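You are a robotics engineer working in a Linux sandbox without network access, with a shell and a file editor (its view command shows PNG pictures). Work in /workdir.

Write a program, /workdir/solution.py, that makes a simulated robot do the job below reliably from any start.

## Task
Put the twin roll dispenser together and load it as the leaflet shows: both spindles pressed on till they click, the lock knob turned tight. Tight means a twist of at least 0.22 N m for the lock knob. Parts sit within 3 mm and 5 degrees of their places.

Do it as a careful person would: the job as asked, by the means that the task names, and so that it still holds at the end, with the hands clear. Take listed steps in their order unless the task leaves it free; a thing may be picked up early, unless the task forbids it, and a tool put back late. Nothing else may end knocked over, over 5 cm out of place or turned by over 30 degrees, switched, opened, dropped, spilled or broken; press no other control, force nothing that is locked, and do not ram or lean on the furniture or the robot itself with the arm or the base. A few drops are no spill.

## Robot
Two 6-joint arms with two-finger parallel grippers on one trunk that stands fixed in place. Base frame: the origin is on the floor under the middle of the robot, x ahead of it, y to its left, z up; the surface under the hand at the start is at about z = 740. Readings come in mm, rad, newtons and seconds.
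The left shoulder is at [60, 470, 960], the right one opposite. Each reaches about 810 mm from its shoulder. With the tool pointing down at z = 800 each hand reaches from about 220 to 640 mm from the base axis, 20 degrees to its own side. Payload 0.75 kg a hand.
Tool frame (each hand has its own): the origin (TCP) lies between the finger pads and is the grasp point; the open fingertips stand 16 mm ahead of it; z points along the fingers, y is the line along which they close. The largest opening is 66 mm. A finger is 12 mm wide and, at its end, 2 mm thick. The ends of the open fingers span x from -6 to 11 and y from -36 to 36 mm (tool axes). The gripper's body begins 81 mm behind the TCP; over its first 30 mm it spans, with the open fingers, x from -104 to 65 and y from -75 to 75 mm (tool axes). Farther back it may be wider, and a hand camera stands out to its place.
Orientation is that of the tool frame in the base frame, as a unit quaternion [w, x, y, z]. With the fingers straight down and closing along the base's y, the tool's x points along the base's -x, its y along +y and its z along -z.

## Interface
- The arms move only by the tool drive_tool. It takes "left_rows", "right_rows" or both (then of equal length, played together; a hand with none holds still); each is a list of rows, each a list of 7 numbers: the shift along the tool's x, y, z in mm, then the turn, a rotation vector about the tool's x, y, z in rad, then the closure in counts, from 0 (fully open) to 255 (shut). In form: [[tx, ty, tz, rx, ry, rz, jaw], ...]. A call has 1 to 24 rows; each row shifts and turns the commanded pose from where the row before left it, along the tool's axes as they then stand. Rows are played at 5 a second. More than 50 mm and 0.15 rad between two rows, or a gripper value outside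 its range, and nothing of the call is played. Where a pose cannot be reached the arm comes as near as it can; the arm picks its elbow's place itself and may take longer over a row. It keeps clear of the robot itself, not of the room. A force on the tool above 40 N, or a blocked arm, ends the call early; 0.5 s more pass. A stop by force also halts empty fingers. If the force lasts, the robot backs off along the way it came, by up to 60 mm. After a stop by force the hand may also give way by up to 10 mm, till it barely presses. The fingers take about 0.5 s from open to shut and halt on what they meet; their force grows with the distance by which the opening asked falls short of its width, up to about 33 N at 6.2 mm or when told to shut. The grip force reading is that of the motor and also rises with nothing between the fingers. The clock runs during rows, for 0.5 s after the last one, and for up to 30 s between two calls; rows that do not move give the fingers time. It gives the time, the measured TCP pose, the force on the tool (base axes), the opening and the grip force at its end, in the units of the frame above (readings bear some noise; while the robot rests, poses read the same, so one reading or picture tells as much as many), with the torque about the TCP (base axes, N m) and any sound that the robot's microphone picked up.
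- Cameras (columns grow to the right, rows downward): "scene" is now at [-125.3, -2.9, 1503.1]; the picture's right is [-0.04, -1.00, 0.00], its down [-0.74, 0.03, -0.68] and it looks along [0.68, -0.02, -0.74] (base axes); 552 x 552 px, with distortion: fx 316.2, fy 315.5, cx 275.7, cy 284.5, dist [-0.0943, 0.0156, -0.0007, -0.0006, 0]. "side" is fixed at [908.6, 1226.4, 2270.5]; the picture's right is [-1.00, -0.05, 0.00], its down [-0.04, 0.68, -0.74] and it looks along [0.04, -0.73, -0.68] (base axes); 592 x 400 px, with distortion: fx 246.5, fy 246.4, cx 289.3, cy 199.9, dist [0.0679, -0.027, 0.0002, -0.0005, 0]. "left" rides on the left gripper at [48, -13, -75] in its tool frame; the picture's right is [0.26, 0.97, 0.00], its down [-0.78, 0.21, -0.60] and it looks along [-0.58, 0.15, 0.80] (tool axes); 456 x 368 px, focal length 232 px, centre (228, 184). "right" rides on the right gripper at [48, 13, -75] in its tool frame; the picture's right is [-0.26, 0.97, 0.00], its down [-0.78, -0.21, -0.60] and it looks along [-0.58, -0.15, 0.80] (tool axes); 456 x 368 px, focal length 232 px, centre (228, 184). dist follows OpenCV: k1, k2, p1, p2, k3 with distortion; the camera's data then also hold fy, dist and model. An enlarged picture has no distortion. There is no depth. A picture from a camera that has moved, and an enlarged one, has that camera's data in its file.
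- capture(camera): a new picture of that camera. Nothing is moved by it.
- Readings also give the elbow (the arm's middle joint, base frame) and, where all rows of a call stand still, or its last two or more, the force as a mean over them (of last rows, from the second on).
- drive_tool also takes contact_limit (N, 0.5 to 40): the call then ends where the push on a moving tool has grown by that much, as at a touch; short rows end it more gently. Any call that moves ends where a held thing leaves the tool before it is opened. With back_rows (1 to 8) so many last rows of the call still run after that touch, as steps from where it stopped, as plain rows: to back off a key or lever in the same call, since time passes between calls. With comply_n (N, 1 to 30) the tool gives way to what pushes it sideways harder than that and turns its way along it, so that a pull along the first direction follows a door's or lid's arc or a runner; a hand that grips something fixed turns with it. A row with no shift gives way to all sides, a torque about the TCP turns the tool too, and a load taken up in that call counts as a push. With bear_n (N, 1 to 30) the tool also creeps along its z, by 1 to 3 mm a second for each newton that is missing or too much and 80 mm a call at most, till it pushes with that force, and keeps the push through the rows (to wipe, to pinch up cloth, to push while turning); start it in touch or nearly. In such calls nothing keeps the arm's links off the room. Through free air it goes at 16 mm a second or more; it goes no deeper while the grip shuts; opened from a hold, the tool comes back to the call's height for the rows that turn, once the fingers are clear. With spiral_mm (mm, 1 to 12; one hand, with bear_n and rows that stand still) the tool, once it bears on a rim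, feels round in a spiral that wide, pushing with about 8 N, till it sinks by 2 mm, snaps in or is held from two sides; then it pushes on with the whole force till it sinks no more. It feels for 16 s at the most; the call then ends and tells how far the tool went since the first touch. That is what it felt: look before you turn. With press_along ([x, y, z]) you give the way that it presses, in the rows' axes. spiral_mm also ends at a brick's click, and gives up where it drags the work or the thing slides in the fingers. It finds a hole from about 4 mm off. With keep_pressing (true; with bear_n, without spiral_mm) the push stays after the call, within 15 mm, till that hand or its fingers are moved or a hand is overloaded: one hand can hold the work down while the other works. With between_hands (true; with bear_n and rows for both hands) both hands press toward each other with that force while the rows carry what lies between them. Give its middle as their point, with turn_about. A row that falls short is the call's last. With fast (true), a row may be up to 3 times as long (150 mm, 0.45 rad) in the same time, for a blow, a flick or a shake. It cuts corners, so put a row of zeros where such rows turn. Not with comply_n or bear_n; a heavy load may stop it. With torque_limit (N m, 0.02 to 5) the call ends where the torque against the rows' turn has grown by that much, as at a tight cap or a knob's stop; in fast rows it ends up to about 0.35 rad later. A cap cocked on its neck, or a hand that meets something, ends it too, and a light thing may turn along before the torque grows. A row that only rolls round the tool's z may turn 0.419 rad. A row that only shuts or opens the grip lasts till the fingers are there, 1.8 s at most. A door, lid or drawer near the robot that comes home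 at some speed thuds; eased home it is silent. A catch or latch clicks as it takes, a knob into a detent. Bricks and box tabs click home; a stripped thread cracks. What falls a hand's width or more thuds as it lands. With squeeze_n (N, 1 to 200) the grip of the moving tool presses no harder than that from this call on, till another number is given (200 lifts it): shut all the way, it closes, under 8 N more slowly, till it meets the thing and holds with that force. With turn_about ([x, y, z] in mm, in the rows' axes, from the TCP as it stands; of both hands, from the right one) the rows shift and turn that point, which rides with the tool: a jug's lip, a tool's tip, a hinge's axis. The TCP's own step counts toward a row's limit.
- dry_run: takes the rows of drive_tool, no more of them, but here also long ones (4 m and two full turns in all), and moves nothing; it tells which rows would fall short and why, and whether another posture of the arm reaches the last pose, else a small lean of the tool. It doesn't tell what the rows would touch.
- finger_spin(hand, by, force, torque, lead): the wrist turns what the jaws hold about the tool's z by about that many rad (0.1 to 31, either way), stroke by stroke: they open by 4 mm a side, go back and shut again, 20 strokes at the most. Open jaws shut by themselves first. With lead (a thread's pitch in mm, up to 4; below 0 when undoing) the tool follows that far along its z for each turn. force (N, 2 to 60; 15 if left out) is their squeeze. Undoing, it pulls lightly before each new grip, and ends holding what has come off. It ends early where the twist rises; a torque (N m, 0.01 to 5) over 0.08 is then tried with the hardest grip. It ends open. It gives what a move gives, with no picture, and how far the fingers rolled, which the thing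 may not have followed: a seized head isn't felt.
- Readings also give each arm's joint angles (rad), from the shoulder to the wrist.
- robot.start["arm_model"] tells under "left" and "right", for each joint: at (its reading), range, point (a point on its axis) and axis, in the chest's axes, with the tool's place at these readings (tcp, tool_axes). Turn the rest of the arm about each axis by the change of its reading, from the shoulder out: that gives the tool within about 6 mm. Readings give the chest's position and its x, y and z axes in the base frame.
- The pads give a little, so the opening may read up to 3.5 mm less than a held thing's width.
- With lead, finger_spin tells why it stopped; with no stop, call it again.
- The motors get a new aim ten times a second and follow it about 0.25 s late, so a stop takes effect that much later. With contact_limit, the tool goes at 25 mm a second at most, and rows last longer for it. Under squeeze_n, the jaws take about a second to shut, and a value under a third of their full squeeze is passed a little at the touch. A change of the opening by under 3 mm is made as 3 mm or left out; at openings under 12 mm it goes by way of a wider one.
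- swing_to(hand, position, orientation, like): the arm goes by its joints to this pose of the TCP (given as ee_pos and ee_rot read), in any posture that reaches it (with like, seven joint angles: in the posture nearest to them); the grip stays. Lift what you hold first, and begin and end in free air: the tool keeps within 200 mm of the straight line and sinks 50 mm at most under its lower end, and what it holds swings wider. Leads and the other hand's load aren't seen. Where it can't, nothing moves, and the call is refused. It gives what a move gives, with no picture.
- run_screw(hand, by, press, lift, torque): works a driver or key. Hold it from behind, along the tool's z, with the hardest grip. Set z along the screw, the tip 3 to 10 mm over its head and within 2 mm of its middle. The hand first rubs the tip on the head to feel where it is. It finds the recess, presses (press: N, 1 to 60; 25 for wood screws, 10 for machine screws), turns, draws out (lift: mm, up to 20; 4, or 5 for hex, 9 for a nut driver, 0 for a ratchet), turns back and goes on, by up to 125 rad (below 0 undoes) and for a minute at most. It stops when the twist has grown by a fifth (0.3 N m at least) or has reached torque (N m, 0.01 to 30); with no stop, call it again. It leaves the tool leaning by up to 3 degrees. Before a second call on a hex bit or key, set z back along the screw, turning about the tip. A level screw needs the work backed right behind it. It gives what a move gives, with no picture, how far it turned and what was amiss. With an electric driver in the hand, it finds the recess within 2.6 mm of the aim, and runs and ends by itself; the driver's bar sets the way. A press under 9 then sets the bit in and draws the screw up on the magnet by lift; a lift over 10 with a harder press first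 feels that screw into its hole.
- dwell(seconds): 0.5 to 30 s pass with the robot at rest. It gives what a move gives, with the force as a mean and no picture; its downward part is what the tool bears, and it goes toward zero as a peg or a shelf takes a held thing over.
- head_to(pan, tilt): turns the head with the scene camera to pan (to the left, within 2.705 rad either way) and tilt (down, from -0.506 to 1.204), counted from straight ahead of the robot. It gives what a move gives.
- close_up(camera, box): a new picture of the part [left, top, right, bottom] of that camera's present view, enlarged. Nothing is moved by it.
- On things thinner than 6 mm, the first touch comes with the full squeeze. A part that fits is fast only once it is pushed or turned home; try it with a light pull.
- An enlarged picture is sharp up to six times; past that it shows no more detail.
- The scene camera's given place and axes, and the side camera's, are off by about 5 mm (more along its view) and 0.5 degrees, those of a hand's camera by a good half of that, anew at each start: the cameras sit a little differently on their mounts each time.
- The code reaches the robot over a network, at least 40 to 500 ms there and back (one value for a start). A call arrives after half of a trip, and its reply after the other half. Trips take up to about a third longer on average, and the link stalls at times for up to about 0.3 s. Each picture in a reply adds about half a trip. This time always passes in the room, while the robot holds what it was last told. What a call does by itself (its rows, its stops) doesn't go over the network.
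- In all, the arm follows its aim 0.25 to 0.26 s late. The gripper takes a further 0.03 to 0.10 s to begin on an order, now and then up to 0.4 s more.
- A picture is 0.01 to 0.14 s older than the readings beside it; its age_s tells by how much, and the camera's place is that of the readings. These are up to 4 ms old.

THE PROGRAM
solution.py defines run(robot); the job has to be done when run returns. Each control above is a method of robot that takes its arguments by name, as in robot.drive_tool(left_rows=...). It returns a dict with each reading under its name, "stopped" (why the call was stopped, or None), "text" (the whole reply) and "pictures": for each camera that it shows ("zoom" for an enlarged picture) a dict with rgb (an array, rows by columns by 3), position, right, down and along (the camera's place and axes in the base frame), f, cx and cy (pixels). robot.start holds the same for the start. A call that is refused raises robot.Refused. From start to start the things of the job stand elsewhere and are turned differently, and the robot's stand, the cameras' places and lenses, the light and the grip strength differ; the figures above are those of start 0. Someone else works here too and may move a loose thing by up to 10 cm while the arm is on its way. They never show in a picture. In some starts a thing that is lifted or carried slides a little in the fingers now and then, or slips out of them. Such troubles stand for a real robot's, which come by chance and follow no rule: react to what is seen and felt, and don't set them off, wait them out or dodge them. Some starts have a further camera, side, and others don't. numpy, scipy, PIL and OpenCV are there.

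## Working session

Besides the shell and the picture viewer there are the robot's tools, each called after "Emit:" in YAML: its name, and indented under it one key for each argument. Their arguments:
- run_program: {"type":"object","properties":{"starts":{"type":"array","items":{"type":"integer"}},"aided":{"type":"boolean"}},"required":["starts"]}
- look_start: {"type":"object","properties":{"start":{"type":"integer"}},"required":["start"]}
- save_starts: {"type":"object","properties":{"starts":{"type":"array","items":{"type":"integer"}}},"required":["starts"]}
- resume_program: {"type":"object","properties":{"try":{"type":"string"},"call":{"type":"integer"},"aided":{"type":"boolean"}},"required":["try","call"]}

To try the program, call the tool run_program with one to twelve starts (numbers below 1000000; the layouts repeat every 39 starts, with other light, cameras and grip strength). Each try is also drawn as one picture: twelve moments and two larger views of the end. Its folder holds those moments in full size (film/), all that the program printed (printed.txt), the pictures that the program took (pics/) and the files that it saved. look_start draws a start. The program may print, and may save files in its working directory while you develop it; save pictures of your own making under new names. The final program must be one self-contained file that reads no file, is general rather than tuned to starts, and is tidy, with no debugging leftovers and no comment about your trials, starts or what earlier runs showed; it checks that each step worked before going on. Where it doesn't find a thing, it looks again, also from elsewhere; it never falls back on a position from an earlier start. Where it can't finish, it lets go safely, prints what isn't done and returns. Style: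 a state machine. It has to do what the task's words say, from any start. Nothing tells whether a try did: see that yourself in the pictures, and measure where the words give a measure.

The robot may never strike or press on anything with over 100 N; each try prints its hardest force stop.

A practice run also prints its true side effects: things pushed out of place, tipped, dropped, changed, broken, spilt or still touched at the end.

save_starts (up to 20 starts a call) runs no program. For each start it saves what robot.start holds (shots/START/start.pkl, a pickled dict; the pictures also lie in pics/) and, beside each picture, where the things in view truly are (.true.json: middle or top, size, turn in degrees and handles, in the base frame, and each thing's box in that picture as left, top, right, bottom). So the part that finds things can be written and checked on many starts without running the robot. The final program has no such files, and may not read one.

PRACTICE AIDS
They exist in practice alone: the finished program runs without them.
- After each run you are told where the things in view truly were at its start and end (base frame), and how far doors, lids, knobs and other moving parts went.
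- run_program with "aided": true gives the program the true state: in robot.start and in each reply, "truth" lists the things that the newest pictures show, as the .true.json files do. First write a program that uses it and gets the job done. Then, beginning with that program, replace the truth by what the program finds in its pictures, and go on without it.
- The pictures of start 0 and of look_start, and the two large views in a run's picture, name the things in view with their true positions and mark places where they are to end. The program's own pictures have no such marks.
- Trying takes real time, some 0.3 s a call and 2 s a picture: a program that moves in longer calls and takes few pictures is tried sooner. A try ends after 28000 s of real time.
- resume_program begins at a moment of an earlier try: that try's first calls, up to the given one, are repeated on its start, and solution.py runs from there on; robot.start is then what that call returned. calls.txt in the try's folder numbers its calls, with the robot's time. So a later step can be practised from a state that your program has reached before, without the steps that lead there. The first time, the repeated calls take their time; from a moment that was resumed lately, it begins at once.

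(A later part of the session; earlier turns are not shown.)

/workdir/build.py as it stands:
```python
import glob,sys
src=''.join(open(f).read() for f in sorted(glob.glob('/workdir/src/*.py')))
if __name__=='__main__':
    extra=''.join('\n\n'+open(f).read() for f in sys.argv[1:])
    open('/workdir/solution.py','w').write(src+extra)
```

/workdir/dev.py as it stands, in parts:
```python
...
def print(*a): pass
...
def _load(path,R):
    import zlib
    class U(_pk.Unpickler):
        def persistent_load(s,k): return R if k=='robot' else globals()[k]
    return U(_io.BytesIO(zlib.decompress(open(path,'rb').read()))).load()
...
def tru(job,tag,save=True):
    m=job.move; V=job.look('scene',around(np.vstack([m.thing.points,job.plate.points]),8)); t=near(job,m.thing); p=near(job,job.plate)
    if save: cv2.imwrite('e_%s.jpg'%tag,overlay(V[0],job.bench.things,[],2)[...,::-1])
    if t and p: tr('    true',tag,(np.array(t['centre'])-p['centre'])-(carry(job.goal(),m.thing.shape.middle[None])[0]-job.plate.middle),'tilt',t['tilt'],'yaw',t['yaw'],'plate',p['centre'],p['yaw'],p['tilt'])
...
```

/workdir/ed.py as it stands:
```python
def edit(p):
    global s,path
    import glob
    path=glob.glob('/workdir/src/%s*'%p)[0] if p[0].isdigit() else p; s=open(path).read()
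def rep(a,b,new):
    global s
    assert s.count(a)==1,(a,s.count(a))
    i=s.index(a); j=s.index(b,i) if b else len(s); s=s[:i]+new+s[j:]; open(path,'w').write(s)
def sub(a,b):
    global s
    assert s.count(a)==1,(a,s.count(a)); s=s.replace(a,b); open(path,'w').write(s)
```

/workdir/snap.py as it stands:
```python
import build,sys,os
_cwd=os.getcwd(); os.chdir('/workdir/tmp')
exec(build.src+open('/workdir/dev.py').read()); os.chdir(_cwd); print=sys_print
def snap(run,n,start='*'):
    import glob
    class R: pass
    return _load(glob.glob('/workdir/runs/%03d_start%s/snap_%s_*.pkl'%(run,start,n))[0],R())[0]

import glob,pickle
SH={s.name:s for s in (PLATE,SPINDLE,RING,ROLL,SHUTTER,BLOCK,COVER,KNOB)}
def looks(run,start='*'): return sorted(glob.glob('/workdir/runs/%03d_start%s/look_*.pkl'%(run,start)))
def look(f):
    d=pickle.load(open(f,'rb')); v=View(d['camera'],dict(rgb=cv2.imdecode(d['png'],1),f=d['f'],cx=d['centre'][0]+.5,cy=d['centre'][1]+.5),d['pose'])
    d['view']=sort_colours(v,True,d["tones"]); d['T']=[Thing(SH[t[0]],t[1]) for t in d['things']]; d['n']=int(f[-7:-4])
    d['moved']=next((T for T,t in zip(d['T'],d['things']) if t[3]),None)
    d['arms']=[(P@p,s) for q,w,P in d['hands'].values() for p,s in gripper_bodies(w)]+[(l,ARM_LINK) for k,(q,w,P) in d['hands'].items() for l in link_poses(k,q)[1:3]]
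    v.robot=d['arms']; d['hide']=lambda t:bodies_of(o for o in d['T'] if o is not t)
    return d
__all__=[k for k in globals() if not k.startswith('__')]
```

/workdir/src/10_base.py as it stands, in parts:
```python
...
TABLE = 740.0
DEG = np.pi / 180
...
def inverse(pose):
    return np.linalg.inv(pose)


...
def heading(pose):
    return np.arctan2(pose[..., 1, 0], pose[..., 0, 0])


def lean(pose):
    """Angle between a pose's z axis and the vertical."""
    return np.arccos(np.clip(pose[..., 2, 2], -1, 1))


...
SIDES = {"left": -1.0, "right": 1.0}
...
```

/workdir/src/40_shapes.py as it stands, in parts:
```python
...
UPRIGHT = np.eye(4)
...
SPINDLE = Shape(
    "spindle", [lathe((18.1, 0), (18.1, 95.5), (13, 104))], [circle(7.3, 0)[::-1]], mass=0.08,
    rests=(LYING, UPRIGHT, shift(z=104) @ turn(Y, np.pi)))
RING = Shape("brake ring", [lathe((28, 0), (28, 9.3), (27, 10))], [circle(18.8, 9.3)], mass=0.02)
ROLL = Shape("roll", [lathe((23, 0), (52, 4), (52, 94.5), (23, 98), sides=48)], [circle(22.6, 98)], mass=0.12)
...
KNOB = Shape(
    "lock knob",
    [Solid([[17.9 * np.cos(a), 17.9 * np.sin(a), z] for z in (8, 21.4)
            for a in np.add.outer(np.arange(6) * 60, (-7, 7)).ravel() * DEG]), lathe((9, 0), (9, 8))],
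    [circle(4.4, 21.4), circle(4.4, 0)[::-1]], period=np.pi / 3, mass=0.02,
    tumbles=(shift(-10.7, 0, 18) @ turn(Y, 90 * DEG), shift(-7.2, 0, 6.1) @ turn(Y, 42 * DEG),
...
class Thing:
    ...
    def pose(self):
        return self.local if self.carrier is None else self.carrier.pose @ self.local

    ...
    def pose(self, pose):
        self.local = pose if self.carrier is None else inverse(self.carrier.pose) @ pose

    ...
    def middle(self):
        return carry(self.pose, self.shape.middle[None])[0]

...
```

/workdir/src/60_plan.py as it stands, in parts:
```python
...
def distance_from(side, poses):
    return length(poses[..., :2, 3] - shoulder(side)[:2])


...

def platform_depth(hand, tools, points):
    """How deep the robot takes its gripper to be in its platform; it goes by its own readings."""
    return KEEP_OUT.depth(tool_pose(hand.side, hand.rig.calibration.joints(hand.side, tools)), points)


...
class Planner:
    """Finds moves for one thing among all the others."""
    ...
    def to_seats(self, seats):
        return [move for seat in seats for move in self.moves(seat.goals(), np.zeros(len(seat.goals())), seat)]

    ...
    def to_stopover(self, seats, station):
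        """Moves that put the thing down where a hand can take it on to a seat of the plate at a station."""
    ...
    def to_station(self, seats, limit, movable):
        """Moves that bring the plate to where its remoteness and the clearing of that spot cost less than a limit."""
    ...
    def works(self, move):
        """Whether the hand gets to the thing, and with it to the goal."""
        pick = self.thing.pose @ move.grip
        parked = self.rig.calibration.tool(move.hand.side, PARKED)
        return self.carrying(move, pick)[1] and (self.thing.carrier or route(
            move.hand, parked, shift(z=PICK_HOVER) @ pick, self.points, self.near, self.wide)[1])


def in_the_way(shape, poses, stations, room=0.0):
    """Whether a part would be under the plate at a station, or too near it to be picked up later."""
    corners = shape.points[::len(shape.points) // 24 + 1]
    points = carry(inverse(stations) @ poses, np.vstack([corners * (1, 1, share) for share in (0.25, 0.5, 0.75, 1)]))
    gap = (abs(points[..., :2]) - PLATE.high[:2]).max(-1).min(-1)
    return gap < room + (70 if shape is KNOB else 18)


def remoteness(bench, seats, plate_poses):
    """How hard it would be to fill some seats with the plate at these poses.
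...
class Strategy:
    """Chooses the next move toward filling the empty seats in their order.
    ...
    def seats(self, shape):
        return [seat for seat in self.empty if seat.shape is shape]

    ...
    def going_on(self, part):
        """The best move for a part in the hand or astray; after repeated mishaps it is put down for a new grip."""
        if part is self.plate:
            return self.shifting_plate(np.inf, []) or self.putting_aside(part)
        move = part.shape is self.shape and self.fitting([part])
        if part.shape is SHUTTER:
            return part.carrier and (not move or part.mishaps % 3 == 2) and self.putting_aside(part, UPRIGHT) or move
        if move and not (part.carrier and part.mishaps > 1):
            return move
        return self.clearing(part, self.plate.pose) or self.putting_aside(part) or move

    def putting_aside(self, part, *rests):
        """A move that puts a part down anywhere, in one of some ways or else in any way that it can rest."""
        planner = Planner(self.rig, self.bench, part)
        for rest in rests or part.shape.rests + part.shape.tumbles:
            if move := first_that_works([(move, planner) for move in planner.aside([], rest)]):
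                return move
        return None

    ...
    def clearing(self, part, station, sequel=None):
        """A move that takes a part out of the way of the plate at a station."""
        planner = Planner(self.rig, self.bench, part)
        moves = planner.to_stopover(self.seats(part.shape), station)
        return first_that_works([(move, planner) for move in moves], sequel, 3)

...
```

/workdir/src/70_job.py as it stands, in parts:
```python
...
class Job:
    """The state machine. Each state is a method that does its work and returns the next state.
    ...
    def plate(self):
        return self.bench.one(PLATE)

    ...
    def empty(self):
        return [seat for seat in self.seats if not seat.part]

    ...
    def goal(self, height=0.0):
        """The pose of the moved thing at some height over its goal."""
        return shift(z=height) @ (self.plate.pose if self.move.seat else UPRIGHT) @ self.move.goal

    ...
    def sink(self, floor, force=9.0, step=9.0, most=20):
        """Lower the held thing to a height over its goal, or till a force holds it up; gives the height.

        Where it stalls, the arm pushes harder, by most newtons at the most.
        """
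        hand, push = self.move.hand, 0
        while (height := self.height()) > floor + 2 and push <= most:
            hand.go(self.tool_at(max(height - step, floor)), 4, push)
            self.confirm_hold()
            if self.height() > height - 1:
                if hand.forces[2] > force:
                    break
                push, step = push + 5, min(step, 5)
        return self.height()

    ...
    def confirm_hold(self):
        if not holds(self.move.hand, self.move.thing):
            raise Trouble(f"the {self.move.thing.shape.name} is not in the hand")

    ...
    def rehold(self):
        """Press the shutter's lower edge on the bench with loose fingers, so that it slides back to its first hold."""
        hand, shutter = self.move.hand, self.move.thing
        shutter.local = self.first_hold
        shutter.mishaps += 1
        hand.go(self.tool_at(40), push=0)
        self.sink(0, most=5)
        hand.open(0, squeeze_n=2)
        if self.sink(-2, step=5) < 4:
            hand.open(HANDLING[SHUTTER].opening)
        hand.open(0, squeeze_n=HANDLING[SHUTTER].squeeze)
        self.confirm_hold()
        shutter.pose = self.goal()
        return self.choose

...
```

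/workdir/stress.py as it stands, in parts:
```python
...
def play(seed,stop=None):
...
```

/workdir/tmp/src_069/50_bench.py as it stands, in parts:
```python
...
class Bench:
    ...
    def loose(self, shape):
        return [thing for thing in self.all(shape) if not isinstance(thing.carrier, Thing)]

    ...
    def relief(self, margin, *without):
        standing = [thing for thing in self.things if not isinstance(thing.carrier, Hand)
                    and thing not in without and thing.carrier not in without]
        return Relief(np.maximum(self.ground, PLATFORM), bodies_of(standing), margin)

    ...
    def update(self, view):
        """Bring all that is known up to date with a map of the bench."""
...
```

```bash
cd /workdir && cat > an78.py <<'E'
from snap import *
for f in ('073_start266/snap_575_choose','073_start266/snap_592_choose','073_start266/snap_604_choose'):
    J=_load('/workdir/runs/%s.pkl'%f,type('R',(),{})())[0]
    m=J.move; h=m.hand; t=m.thing; seat=J.empty[0]
    P=Planner(J.rig,J.bench,t)
    print(f,t.mishaps,'now',inverse(t.local)[:3,3], lean(inverse(t.local))/DEG,'first',inverse(J.first_hold)[:3,3],h.pose[:3,3],h.q)
    print([(x.cost,heading(x.goal)/DEG,bool(P.works(x))) for x in P.to_seats([seat])][:6])
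E
python3 an78.py 2>&1 | grep -v Warn; cat > an82.py <<'E'
import stress as S,sys
globals().update({k:v for k,v in vars(S).items() if not k.startswith('__')})
J=play(int(sys.argv[1])); b=J.bench
for t in b.things: print(t.shape.name,t.middle.round(),round(heading(t.pose)/DEG),t.carrier is not None,t.mishaps,[round(distance_from(s,t.pose)) for s in SIDES])
St=Strategy(J.rig,b,J.empty)
for part in b.loose(St.shape):
    P=Planner(J.rig,b,part); print('picking',{h.side:(np.isfinite(c).sum(),c.min()) for h,c in P.picking.items()},len(P.to_seats(St.seats(St.shape))),len(P.to_stopover(St.seats(St.shape),St.plate.pose)))
P=Planner(J.rig,b,St.plate); print('plate',remoteness(b,J.empty,St.plate.pose),{h.side:(np.isfinite(c).sum(),c.min()) for h,c in P.picking.items()})
movable = [part for shape in (SPINDLE, RING, ROLL, KNOB) for part in b.loose(shape)]
mv=P.to_station(J.empty,np.inf,movable); print(len(mv))
for m in sorted(mv,key=lambda m:m.cost)[:24:2]:
    bl=[p for p in movable if in_the_way(p.shape,p.pose,m.goal)]
    print(m.hand.side,round(m.cost,1),m.goal[:2,3].round(),round(heading(m.goal)/DEG),bool(P.works(m)),[p.shape.name for p in bl],[bool(St.clearing(p,m.goal)) for p in bl])
H=b.relief(3).heights-TABLE
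cv2.imwrite('tmp/a.png',cv2.resize(np.uint8(np.dstack([b.top*100,b.bare*100,np.clip(H*.8+(H>0)*50,0,255)])),(1020,480),interpolation=cv2.INTER_NEAREST)[::-1,::-1])
E
python3 an82.py 55
```

```text
073_start266/snap_575_choose 1 now [-21.48  -0.02  85.73] 170.566861468214 first [-22.94   0.01  87.51] [ 431.39 -619.27  825.73] [-0.4   0.48  1.72  0.05  1.13  0.09]
[]
073_start266/snap_592_choose 2 now [-23.16  -0.39  85.98] 170.53550035473182 first [-22.94   0.01  87.51] [ 415.14 -341.92  825.98] [ 0.35  0.42  1.82 -0.01  1.09 -0.18]
[(np.float64(1.254596643823588), np.float64(0.0), True)]
073_start266/snap_604_choose 3 now [-23.28   0.81  86.15] 170.23542382490535 first [-22.94   0.01  87.51] [ 414.43 -340.94  826.15] [ 0.35  0.42  1.81 -0.01  1.09 -0.17]
[(np.float64(1.2699817798658428), np.float64(0.0), True)]
55 L16 25s n9 ~ [R<3 360,405] [s<4 510,487] [r<3 600,435] [P>16 420,120] s< s< r< r> R< ~ FAIL@9 there is no way to fit the roll
back plate [422. 117. 812.] 68 False 0 [506, 690]
cover [ 520. -609.  806.] 8 False 0 [1173, 480]
shutter [ 399. -404.  793.] -77 False 0 [937, 345]
brake ring [399.  57. 749.] -7 True 0 [534, 627]
roll [399.  57. 803.] 158 True 0 [534, 627]
brake ring [446. 176. 749.] 158 True 1 [485, 753]
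roll [737. 237. 789.] 20 False 1 [716, 979]
lock knob [ 289. -591.  751.] 150 False 0 [1085, 259]
spindle [399.  57. 796.] 23 True 0 [534, 627]
spindle [446. 176. 796.] -127 True 0 [485, 753]
slotted block [ 399. -404.  754.] -77 False 0 [937, 345]
picking {} 0 0
plate 26.946486251826684 {'left': (np.int64(102), np.float64(0.004570691740154762)), 'right': (np.int64(3), np.float64(15.881758764261397))}
47
left 26.4 [390.  60.] -92 True [] []
left 26.5 [390. -60.] 88 True [] []
left 26.6 [390. -75.] 88 True [] []
left 26.7 [390. -15.] 88 True [] []
left 26.7 [420.  45.] 68 True [] []
left 26.8 [405.  45.] 78 True [] []
left 26.8 [405.  30.] 78 True [] []
left 26.8 [405.  60.] 78 True [] []
left 26.9 [ 390. -105.] 88 True [] []
left 26.9 [420.  60.] 68 True [] []
left 26.9 [420.  45.] 78 True [] []
left 26.9 [420.  75.] 68 True [] []
```

```bash
cd /workdir && cat > e.py <<'E'
from ed import *
edit('70')
sub('''        shutter.local = self.first_hold
        shutter.mishaps += 1
''','''        shutter.local = self.first_hold
        shutter.mishaps += due_for_rehold(shutter)
''')
sub('''        if self.sink(-2, step=5) < 4:
''','''        if self.sink(-1, step=5) < 4:
''')
sub('''        self.confirm_hold()
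        shutter.pose = self.goal()
''','''        self.confirm_hold()
''')
edit('60')
sub('''            return part.carrier and (not move or part.mishaps % 3 == 2) and self.putting_aside(part, UPRIGHT) or move
''','''            return part.carrier and (not move or due_for_rehold(part)) and self.putting_aside(part, UPRIGHT) or move
''')
sub('''def platform_depth(''','''def due_for_rehold(shutter):
    """After every few mishaps the shutter is set right in the fingers, whatever the cameras show."""
    return shutter.mishaps % 3 == 2


def platform_depth(''')
E
python3 e.py && cat > hook.py <<'E'
_rh=Job.rehold
def rehold(job):
    tru(job,'before%d'%job.rig.robot.n); r=_rh(job); tru(job,'after%d'%job.rig.robot.n); return r
Job.rehold=rehold
def STOP(job,name): return name=='choose' and len(job.empty)<3
E
./rs 72 502 recover 283; cat >> hook.py <<'E'
J=_job[0]; J.first_hold=inverse(_load('/workdir/runs/072_start283/snap_433_transport.pkl',J.rig.robot)[0].move.grip); J.move.thing.mishaps=2
E
```

```text
/workdir/runs/072_start283/snap_502_recover.pkl recover
```

Emit:
resume_program:
  try: "072_start283"
  call: 502
  aided: true

```text
start 283: the program ran to its end; ended at 1043 s after 66 calls; force stops 0; side effects: none; picture: runs/074_start283/film.png
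truly, at the start (base frame, mm): back plate middle [503.0, 52.0, 811.0], turned -98.0 degrees; dispenser cover middle [574.0, -307.0, 805.0], turned -21.0 degrees; shutter middle [371.0, -195.0, 793.0], turned -105.0 degrees; brake ring middle [325.0, 133.0, 745.0], turned 69.0 degrees; pink toilet roll middle [560.0, 269.0, 789.0], turned 96.0 degrees; brake ring middle [413.0, 428.0, 745.0], turned -80.0 degrees; pink toilet roll middle [534.0, 471.0, 789.0], turned 98.0 degrees; lock knob middle [281.0, -198.0, 751.0], turned 142.0 degrees; roll spindle middle [333.0, -51.0, 758.0], turned 96.0 degrees; roll spindle middle [414.0, 314.0, 758.0], turned -48.0 degrees; slotted block middle [371.0, -195.0, 754.0], turned -105.0 degrees
truly, at the end (base frame, mm): back plate middle [390.0, -44.0, 811.0], turned -177.0 degrees; dispenser cover middle [574.0, -307.0, 805.0], turned -21.0 degrees; shutter middle [340.0, 17.0, 789.0], turned 3.0 degrees; pink toilet roll middle [325.0, -49.0, 803.0], turned 147.0 degrees; brake ring middle [453.0, -40.0, 749.0], turned 0.0 degrees; pink toilet roll middle [451.0, -42.0, 803.0], turned 25.0 degrees; lock knob middle [572.0, -460.0, 751.0], turned 52.0 degrees; roll spindle middle [327.0, -48.0, 796.0], turned 140.0 degrees; roll spindle middle [453.0, -41.0, 796.0], turned 53.0 degrees
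end 568 calls 1036s sim 199s real seated 7
```

```bash
cd /workdir; cut -c1-150 runs/074_start283/trace.txt | grep -v "fit back" | head -70; wc -l tmp/s1.txt; grep FAIL tmp/s1.txt
```

```text
502 911s recover
502 911s survey
510 930s check
510 930s choose
510 930s transport
512 941s rehold
    true before512 [-12.     2.41  19.5 ] tilt 21 yaw -179.00 plate [388.0, -41.0, 811.0] -178.00 0
    514 p0 to 40 rel [-0.4 -1.4 40.2] [-0.1  0.2 -0.2] F [6.92, 0.02, -2.12] w 3.00
    515 p0 to 31 rel [ 0.3 -1.3 31.1] [-0.1 -0.1 -0.3] F [0.6, -0.26, 1.95] w 3.00
    516 p0 to 22 rel [ 0.7 -1.3 22.8] [-0.1 -0.1 -0.2] F [0.63, 0.49, 2.24] w 3.00
    517 p0 to 14 rel [ 0.3 -1.1 13.8] [-0.2 -0.1 -0.2] F [0.4, 0.19, 1.81] w 3.00
    518 p0 to 5 rel [ 0.6 -1.5  5.3] [-0.1 -0.1 -0.3] F [0.63, 0.33, 2.07] w 3.00
    519 p0 to 0 rel [ 0.5 -1.4  0.2] [-0.1 -0.1 -0.2] F [1.12, -0.13, 3.49] w 3.00
    true after522 [5.   0.41 0.5 ] tilt 0 yaw -180.00 plate [388.0, -41.0, 811.0] -178.00 0
    rehold rel [ 0.2 -1.2 -0.6] [-0.1 -0.1 -0.2] F [-0.02, -0.04, 2.44] w 3.00
523 955s choose
523 955s transport
527 974s align
   fit shutter ['r', 's'] 0.74 [1.13 0.53 1.21] [-0.01 -0.45 -0.54]
   fit shutter ['r', 's'] 0.65 [-0.01  0.4  -0.14] [-0.08 -0.33 -0.73]
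   fit shutter ['r', 's'] 0.54 [ 6.77  0.68 -0.38] [ 0.12 -5.37 -0.52]
   fit shutter ['r', 's'] 0.53 [-4.63  0.29  0.97] [-0.12  4.44 -0.67]
   fit shutter ['r', 's'] 0.76 [-1.13  0.53 -0.23] [ 0.01  0.43 -0.44]
    align rel [ 0.3 -0.2 21.6] [ 0.  -0.1 -0.4] F [-5.06, -8.72, -0.1] w 3.00
540 990s slot_in
    541 p0 to 24 rel [11.4  0.9 23.1] [ 0.2 -7.5  0.1] F [-5.72, -9.22, -0.39] w 3.00
    544 p0 to 19 rel [13.4  0.8 18.3] [ 0.1 -8.   0.1] F [-0.68, -1.01, 1.58] w 3.00
    545 p0 to 14 rel [13.2  0.2 13.5] [-0.  -7.9  0.2] F [-0.48, -0.55, 1.86] w 3.00
    546 p0 to 9 rel [12.7 -0.4  9.7] [-0.5 -8.3 -0.2] F [1.75, 2.25, 4.61] w 3.00
    547 p0 to 11 rel [-0.5 -1.8 10.6] [-0.4 -7.4 -0.2] F [-7.77, -10.5, -0.04] w 3.00
    548 p0 to 7 rel [-1.4 -1.8  7.4] [-0.4  0.8 -0.5] F [6.33, 10.96, -1.62] w 3.00
    549 p0 to -2 rel [-1.6 -1.8  3.4] [-0.8  0.3 -0.3] F [-2.95, -5.25, 4.28] w 3.00
    550 p0 to -2 rel [-1.3 -1.7  2.5] [-0.8  0.1 -0.2] F [-2.98, -6.22, 3.52] w 3.00
    551 p5 to -2 rel [-0.7 -1.3  1.4] [-0.6 -0.  -0.4] F [-3.32, -6.49, 5.09] w 3.00
    552 p5 to -2 rel [-0.6 -1.2  1.2] [-0.6 -0.  -0.3] F [-2.01, -4.14, 4.93] w 3.00
    553 p10 to -2 rel [-0.9 -1.3  0.6] [-0.6  0.1 -0.2] F [-1.51, -2.66, 7.26] w 3.00
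    554 p15 to -2 rel [-1.1 -1.5  0.4] [-0.6  0.2 -0.1] F [3.09, 5.56, 13.82] w 3.00
    slot_in rel [-1.3 -3.3  0.4] [-0.6  0.2 -0.1] F [3.09, 5.56, 13.82] w 3.00
554 1014s confirm_slot
   fit shutter ['r', 's'] 0.64 [-0.33 -0.57  0.35] [-0.28  0.62  0.35]
   fit shutter ['r', 's'] 0.59 [ 0.58 -0.32  0.14] [-0.1  -0.35  0.21]
   fit shutter ['r', 's'] 0.17 [ 6.74  0.6  -0.69] [ 0.47 -6.22  0.03]
   fit shutter ['r', 's'] 0.57 [-0.11 -0.3  -0.04] [-0.09  0.05  0.21]
   fit shutter ['r', 's'] 0.18 [6.25 0.35 0.08] [ 0.35 -5.94 -0.01]
   fit shutter ['r', 's'] 0.61 [-0.32 -0.54  0.28] [-0.24  0.48  0.32]
   fit shutter ['r', 's'] 0.45 [-0.3  -0.3   0.55] [-0.07  0.3   0.21]
   fit shutter ['r', 's'] 0.51 [-3.93 -0.98  0.53] [-0.57  2.72  0.27]
   fit shutter ['r', 's'] 0.50 [-0.52 -0.31  0.06] [-0.09  0.15  0.19]
   fit shutter ['r', 's'] 0.14 [10.22  0.79  1.08] [ 0.47 -7.48  0.08]
    confirm_slot rel [ 2.5 -0.4  0.7] [-0.3 -0.4  0.4] F [3.09, 5.56, 13.82] w 3.00
556 1014s release
    557 p0 to 1 rel [ 2.5 -0.3  1. ] [-0.3 -0.4  0.4] F [-0.24, -0.33, 4.08] w 3.00
558 1018s survey
567 1036s check
   fit shutter ['s'] 0.73 [-0.11  2.62 -0.46] [-3.7  -0.17  0.09]
   fit shutter ['s'] 0.71 [ -2.1    2.55 -10.19] [-3.53 -0.28  0.61]
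   fit shutter ['s'] 0.59 [-0.47  2.53  3.37] [-3.62  0.04 -0.31]
   fit shutter ['s'] 0.67 [-0.2   2.84 -3.76] [-3.57 -0.23  0.04]
   fit shutter ['s'] 0.57 [-1.33  2.92 -6.19] [-3.35 -0.25  0.44]
   fit shutter ['s'] 0.69 [-0.01  2.69  0.4 ] [-3.63  0.03 -0.24]
   fit shutter ['s'] 0.65 [-0.26  3.04 -7.77] [-3.43 -0.26  0.01]
   fit shutter ['s'] 0.56 [-1.96  2.99 -9.76] [-3.25 -0.24  0.38]
   fit shutter ['s'] 0.67 [ 0.38  2.88 -2.42] [-3.57 -0.02 -0.26]
end 568 calls 1036s sim 199s real seated 7
163 tmp/s1.txt
55 L16 20s n9 ~ [R<3 360,405] [s<4 510,487] [r<3 600,435] [P>16 420,120] s< s< r< r> R< ~ FAIL@9 there is no way to fit the roll
93 L15 18s n9 [s<4 405,352] [P>5 330,15] s< s< r< r< ~ [R<6 435,450] R< [k>3 480,-660] FAIL@9 there is no way to fit the roll
124 L7 20s n9 [r<3 345,600] ~ [P>14 345,60] s<3 [s<5 465,457] s< r< r< R< [P<6 390,-45]M0.59 FAIL@9 there is no way to fit the roll
```

```bash
cd /workdir && : > hook.py; python3 an82.py 93 | cut -c1-170; python3 an82.py 124 | cut -c1-170; awk '{print $4}' tmp/s1.txt | sort | uniq -c | tr '\n' ' '
```

```text
93 L15 14s n9 [s<4 405,352] [P>5 330,15] s< s< r< r< ~ [R<6 435,450] R< [k>3 480,-660] FAIL@9 there is no way to fit the roll
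back plate [330.  16. 812.] -91 False 0 [529, 556]
cover [ 575. -527.  806.] 142 False 0 [1123, 518]
shutter [ 334. -390.  793.] -105 False 0 [903, 285]
brake ring [331.  80. 749.] 164 True 0 [476, 613]
roll [331.  80. 803.] -46 True 0 [476, 613]
brake ring [328. -48. 749.] -61 True 0 [584, 500]
roll [728. 223. 789.] -95 False 1 [713, 962]
lock knob [ 479. -661.  751.] -120 False 0 [1206, 460]
spindle [331.  80. 796.] -136 True 0 [476, 613]
spindle [328. -48. 796.] -121 True 0 [584, 500]
slotted block [ 334. -390.  754.] -105 False 0 [903, 285]
picking {} 0 0
plate 2.7312352800241415 {'left': (np.int64(95), np.float64(0.005128094900256001)), 'right': (np.int64(66), np.float64(0.018307339467109753))}
48
left 2.8 [330.  15.] -91 True [] []
left 2.8 [330.  30.] -91 True [] []
right 2.8 [330.  15.] -91 True [] []
right 2.9 [330.  30.] -91 True [] []
right 4.6 [330. -75.] 89 True [] []
right 4.7 [330. -90.] 89 True [] []
right 4.9 [330. -60.] 89 True [] []
right 5.0 [345. -90.] 99 True [] []
right 5.1 [345. -75.] 99 True [] []
right 5.1 [345. -75.] 99 True [] []
right 5.1 [390. -45.] 179 True [] []
right 5.2 [390. -30.] -171 True [] []
124 L7 15s n9 [r<3 345,600] ~ [P>14 345,60] s<3 [s<5 465,457] s< r< r< R< [P<6 390,-45]M0.59 FAIL@9 there is no way to fit the roll
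back plate [391. -46. 812.] 176 False 0 [613, 538]
cover [ 566. -378.  806.] -14 False 0 [987, 514]
shutter [ 297. -295.  793.] -128 False 0 [800, 295]
brake ring [455. -50. 749.] -124 True 0 [653, 576]
roll [455. -50. 803.] 161 True 0 [653, 576]
brake ring [327. -41. 749.] 26 True 0 [576, 505]
roll [737. 300. 789.] -82 False 0 [698, 1026]
lock knob [ 388. -407.  751.] 112 False 0 [937, 334]
spindle [455. -50. 796.] 146 True 1 [653, 576]
spindle [327. -41. 796.] -64 True 0 [576, 505]
slotted block [ 297. -295.  754.] -128 False 0 [800, 295]
picking {} 0 0
plate 3.3740211957580204 {'left': (np.int64(24), np.float64(0.3784511363866464)), 'right': (np.int64(85), np.float64(0.004574048192092287))}
48
right 3.3 [390. -45.] 176 True [] []
right 3.9 [390. -30.] -174 True [] []
left 4.1 [390. -45.] 176 True [] []
right 4.4 [345. -75.] 96 True [] []
right 4.6 [345. -75.] 86 True [] []
right 4.6 [360. -75.] 76 True [] []
left 4.6 [390. -30.] -174 True [] []
left 4.7 [390. -30.] -174 True [] []
right 5.4 [360. -75.] 86 True [] []
right 5.4 [360. -90.] 86 True [] []
left 5.6 [345. -75.] 96 True [] []
right 5.9 [345. -90.] 96 True [] []
     10 n11      25 n12      51 n13      36 n14      36 n15       9 n16       3 n9 
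```

```bash
cd /workdir; ps aux | grep -v grep | grep -E "stress|simplan" ; grep -c . tmp/s1.txt; grep FAIL tmp/s1.txt; wc -l src/*; cat stress.py; cat an82.py
```

```text
172
55 L16 20s n9 ~ [R<3 360,405] [s<4 510,487] [r<3 600,435] [P>16 420,120] s< s< r< r> R< ~ FAIL@9 there is no way to fit the roll
93 L15 18s n9 [s<4 405,352] [P>5 330,15] s< s< r< r< ~ [R<6 435,450] R< [k>3 480,-660] FAIL@9 there is no way to fit the roll
124 L7 20s n9 [r<3 345,600] ~ [P>14 345,60] s<3 [s<5 465,457] s< r< r< R< [P<6 390,-45]M0.59 FAIL@9 there is no way to fit the roll
170 L14 14s n10 [R<3 585,390] [r<3 510,495] ~ [P>18 450,150] s> s< r< r< R< [P< 390,-45]M0.59 ~ [P> 390,-105]M0.59 FAIL@10 there is no way to fit the roll
   162 src/10_base.py
   176 src/20_view.py
    68 src/25_calib.py
   263 src/30_hand.py
   186 src/40_shapes.py
   266 src/45_vision.py
   261 src/50_bench.py
   537 src/60_plan.py
   628 src/70_job.py
  2547 total
# offline planner under perturbation: python3 stress.py seed0 seed1
import simplan as S, sys, pickle, time, warnings
warnings.simplefilter('ignore')
globals().update({k:v for k,v in vars(S).items() if not k.startswith('__')})
CALS=pickle.load(open('tmp/cals.pkl','rb'))
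def clear(J,t,gap=8):
    B=J.bench; grp=[t]+[o for o in B.things if o.carrier is t]
    if t.shape is BLOCK: grp+=[s for s in B.all(SHUTTER) if not s.carrier]
    free=(B.relief(gap,*grp).heights<=TABLE)&B.top
    return Relief.lookup(free,skin(t.bodies,12)).all()
def nudge_thing(J,t,d,a):
    B=J.bench; grp=[t]+([s for s in B.all(SHUTTER) if not s.carrier] if t.shape is BLOCK else [])
    old=[g.pose for g in grp]; c=t.middle*(1,1,0); M=shift(*c+(*d,0))@turn(Z,a)@shift(*-c)
    for g in grp: g.pose=M@g.pose
    if clear(J,t) and min(distance_from(s,t.pose) for s in SIDES)<720: return True
    for g,p in zip(grp,old): g.pose=p
def perturbed(seed):
    rng=np.random.default_rng(seed); J=setup(seed%39); J.rig.calibration.adopt(CALS[rng.integers(len(CALS))])
    for t in J.bench.things:
        if t.shape is not SHUTTER: nudge_thing(J,t,rng.normal(0,2,2),rng.normal(0,1)*DEG)
    return J,rng
def play(seed,stop=None):
    J,rng=perturbed(seed); out=[]; t0=time.time(); when=set(rng.integers(0,12,2)); slip=rng.integers(0,16)
    for n in range(34):
        if not J.empty: break
        if n==stop: return J
        try:
            J.choose()
            if n in when and J.move.thing.shape is not SHUTTER:
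                for _ in range(20):
                    a=rng.uniform(0,7)
                    if nudge_thing(J,J.move.thing,rng.uniform(30,100)*np.array([np.cos(a),np.sin(a)]),rng.normal(0,10)*DEG): out.append('~'); J.move.thing.mishaps+=1; J.choose(); break
        except Trouble as e: out.append('FAIL@%d '%n+str(e)); break
        m=J.move; t=m.thing
        ab={PLATE:'P',SPINDLE:'s',RING:'r',ROLL:'R',SHUTTER:'Sh',COVER:'C',KNOB:'k'}[t.shape]
        d='%s%s'%(ab,'<' if m.hand.side=='left' else '>')+('%.0f'%m.cost if m.cost>2.5 else '')
        if not m.seat: d='['+d+' %d,%d'%tuple(m.goal[:2,3])+']'
        if t.shape is PLATE and J.bench.mass(t)>.5: d+='M%.2f'%J.bench.mass(t)
        out.append(d); t.put_on(J.plate if m.seat else None); t.pose=J.goal()
        if m.seat: m.seat.part=t
        else: t.pose=shift(*rng.normal(0,2,2))@t.pose
    else: out.append('FAIL loop')
    print(seed,'L%d'%(seed%39),'%.0fs'%(time.time()-t0),'n%d'%n,' '.join(out),flush=True)
    return J
if __name__=='__main__':
    a=list(map(int,sys.argv[1:]))
    for k in (range(*a) if len(a)>1 else a): play(k)
import stress as S,sys
globals().update({k:v for k,v in vars(S).items() if not k.startswith('__')})
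J=play(int(sys.argv[1])); b=J.bench
for t in b.things: print(t.shape.name,t.middle.round(),round(heading(t.pose)/DEG),t.carrier is not None,t.mishaps,[round(distance_from(s,t.pose)) for s in SIDES])
St=Strategy(J.rig,b,J.empty)
for part in b.loose(St.shape):
    P=Planner(J.rig,b,part); print('picking',{h.side:(np.isfinite(c).sum(),c.min()) for h,c in P.picking.items()},len(P.to_seats(St.seats(St.shape))),len(P.to_stopover(St.seats(St.shape),St.plate.pose)))
P=Planner(J.rig,b,St.plate); print('plate',remoteness(b,J.empty,St.plate.pose),{h.side:(np.isfinite(c).sum(),c.min()) for h,c in P.picking.items()})
movable = [part for shape in (SPINDLE, RING, ROLL, KNOB) for part in b.loose(shape)]
mv=P.to_station(J.empty,np.inf,movable); print(len(mv))
for m in sorted(mv,key=lambda m:m.cost)[:24:2]:
    bl=[p for p in movable if in_the_way(p.shape,p.pose,m.goal)]
    print(m.hand.side,round(m.cost,1),m.goal[:2,3].round(),round(heading(m.goal)/DEG),bool(P.works(m)),[p.shape.name for p in bl],[bool(St.clearing(p,m.goal)) for p in bl])
H=b.relief(3).heights-TABLE
cv2.imwrite('tmp/a.png',cv2.resize(np.uint8(np.dstack([b.top*100,b.bare*100,np.clip(H*.8+(H>0)*50,0,255)])),(1020,480),interpolation=cv2.INTER_NEAREST)[::-1,::-1])
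```

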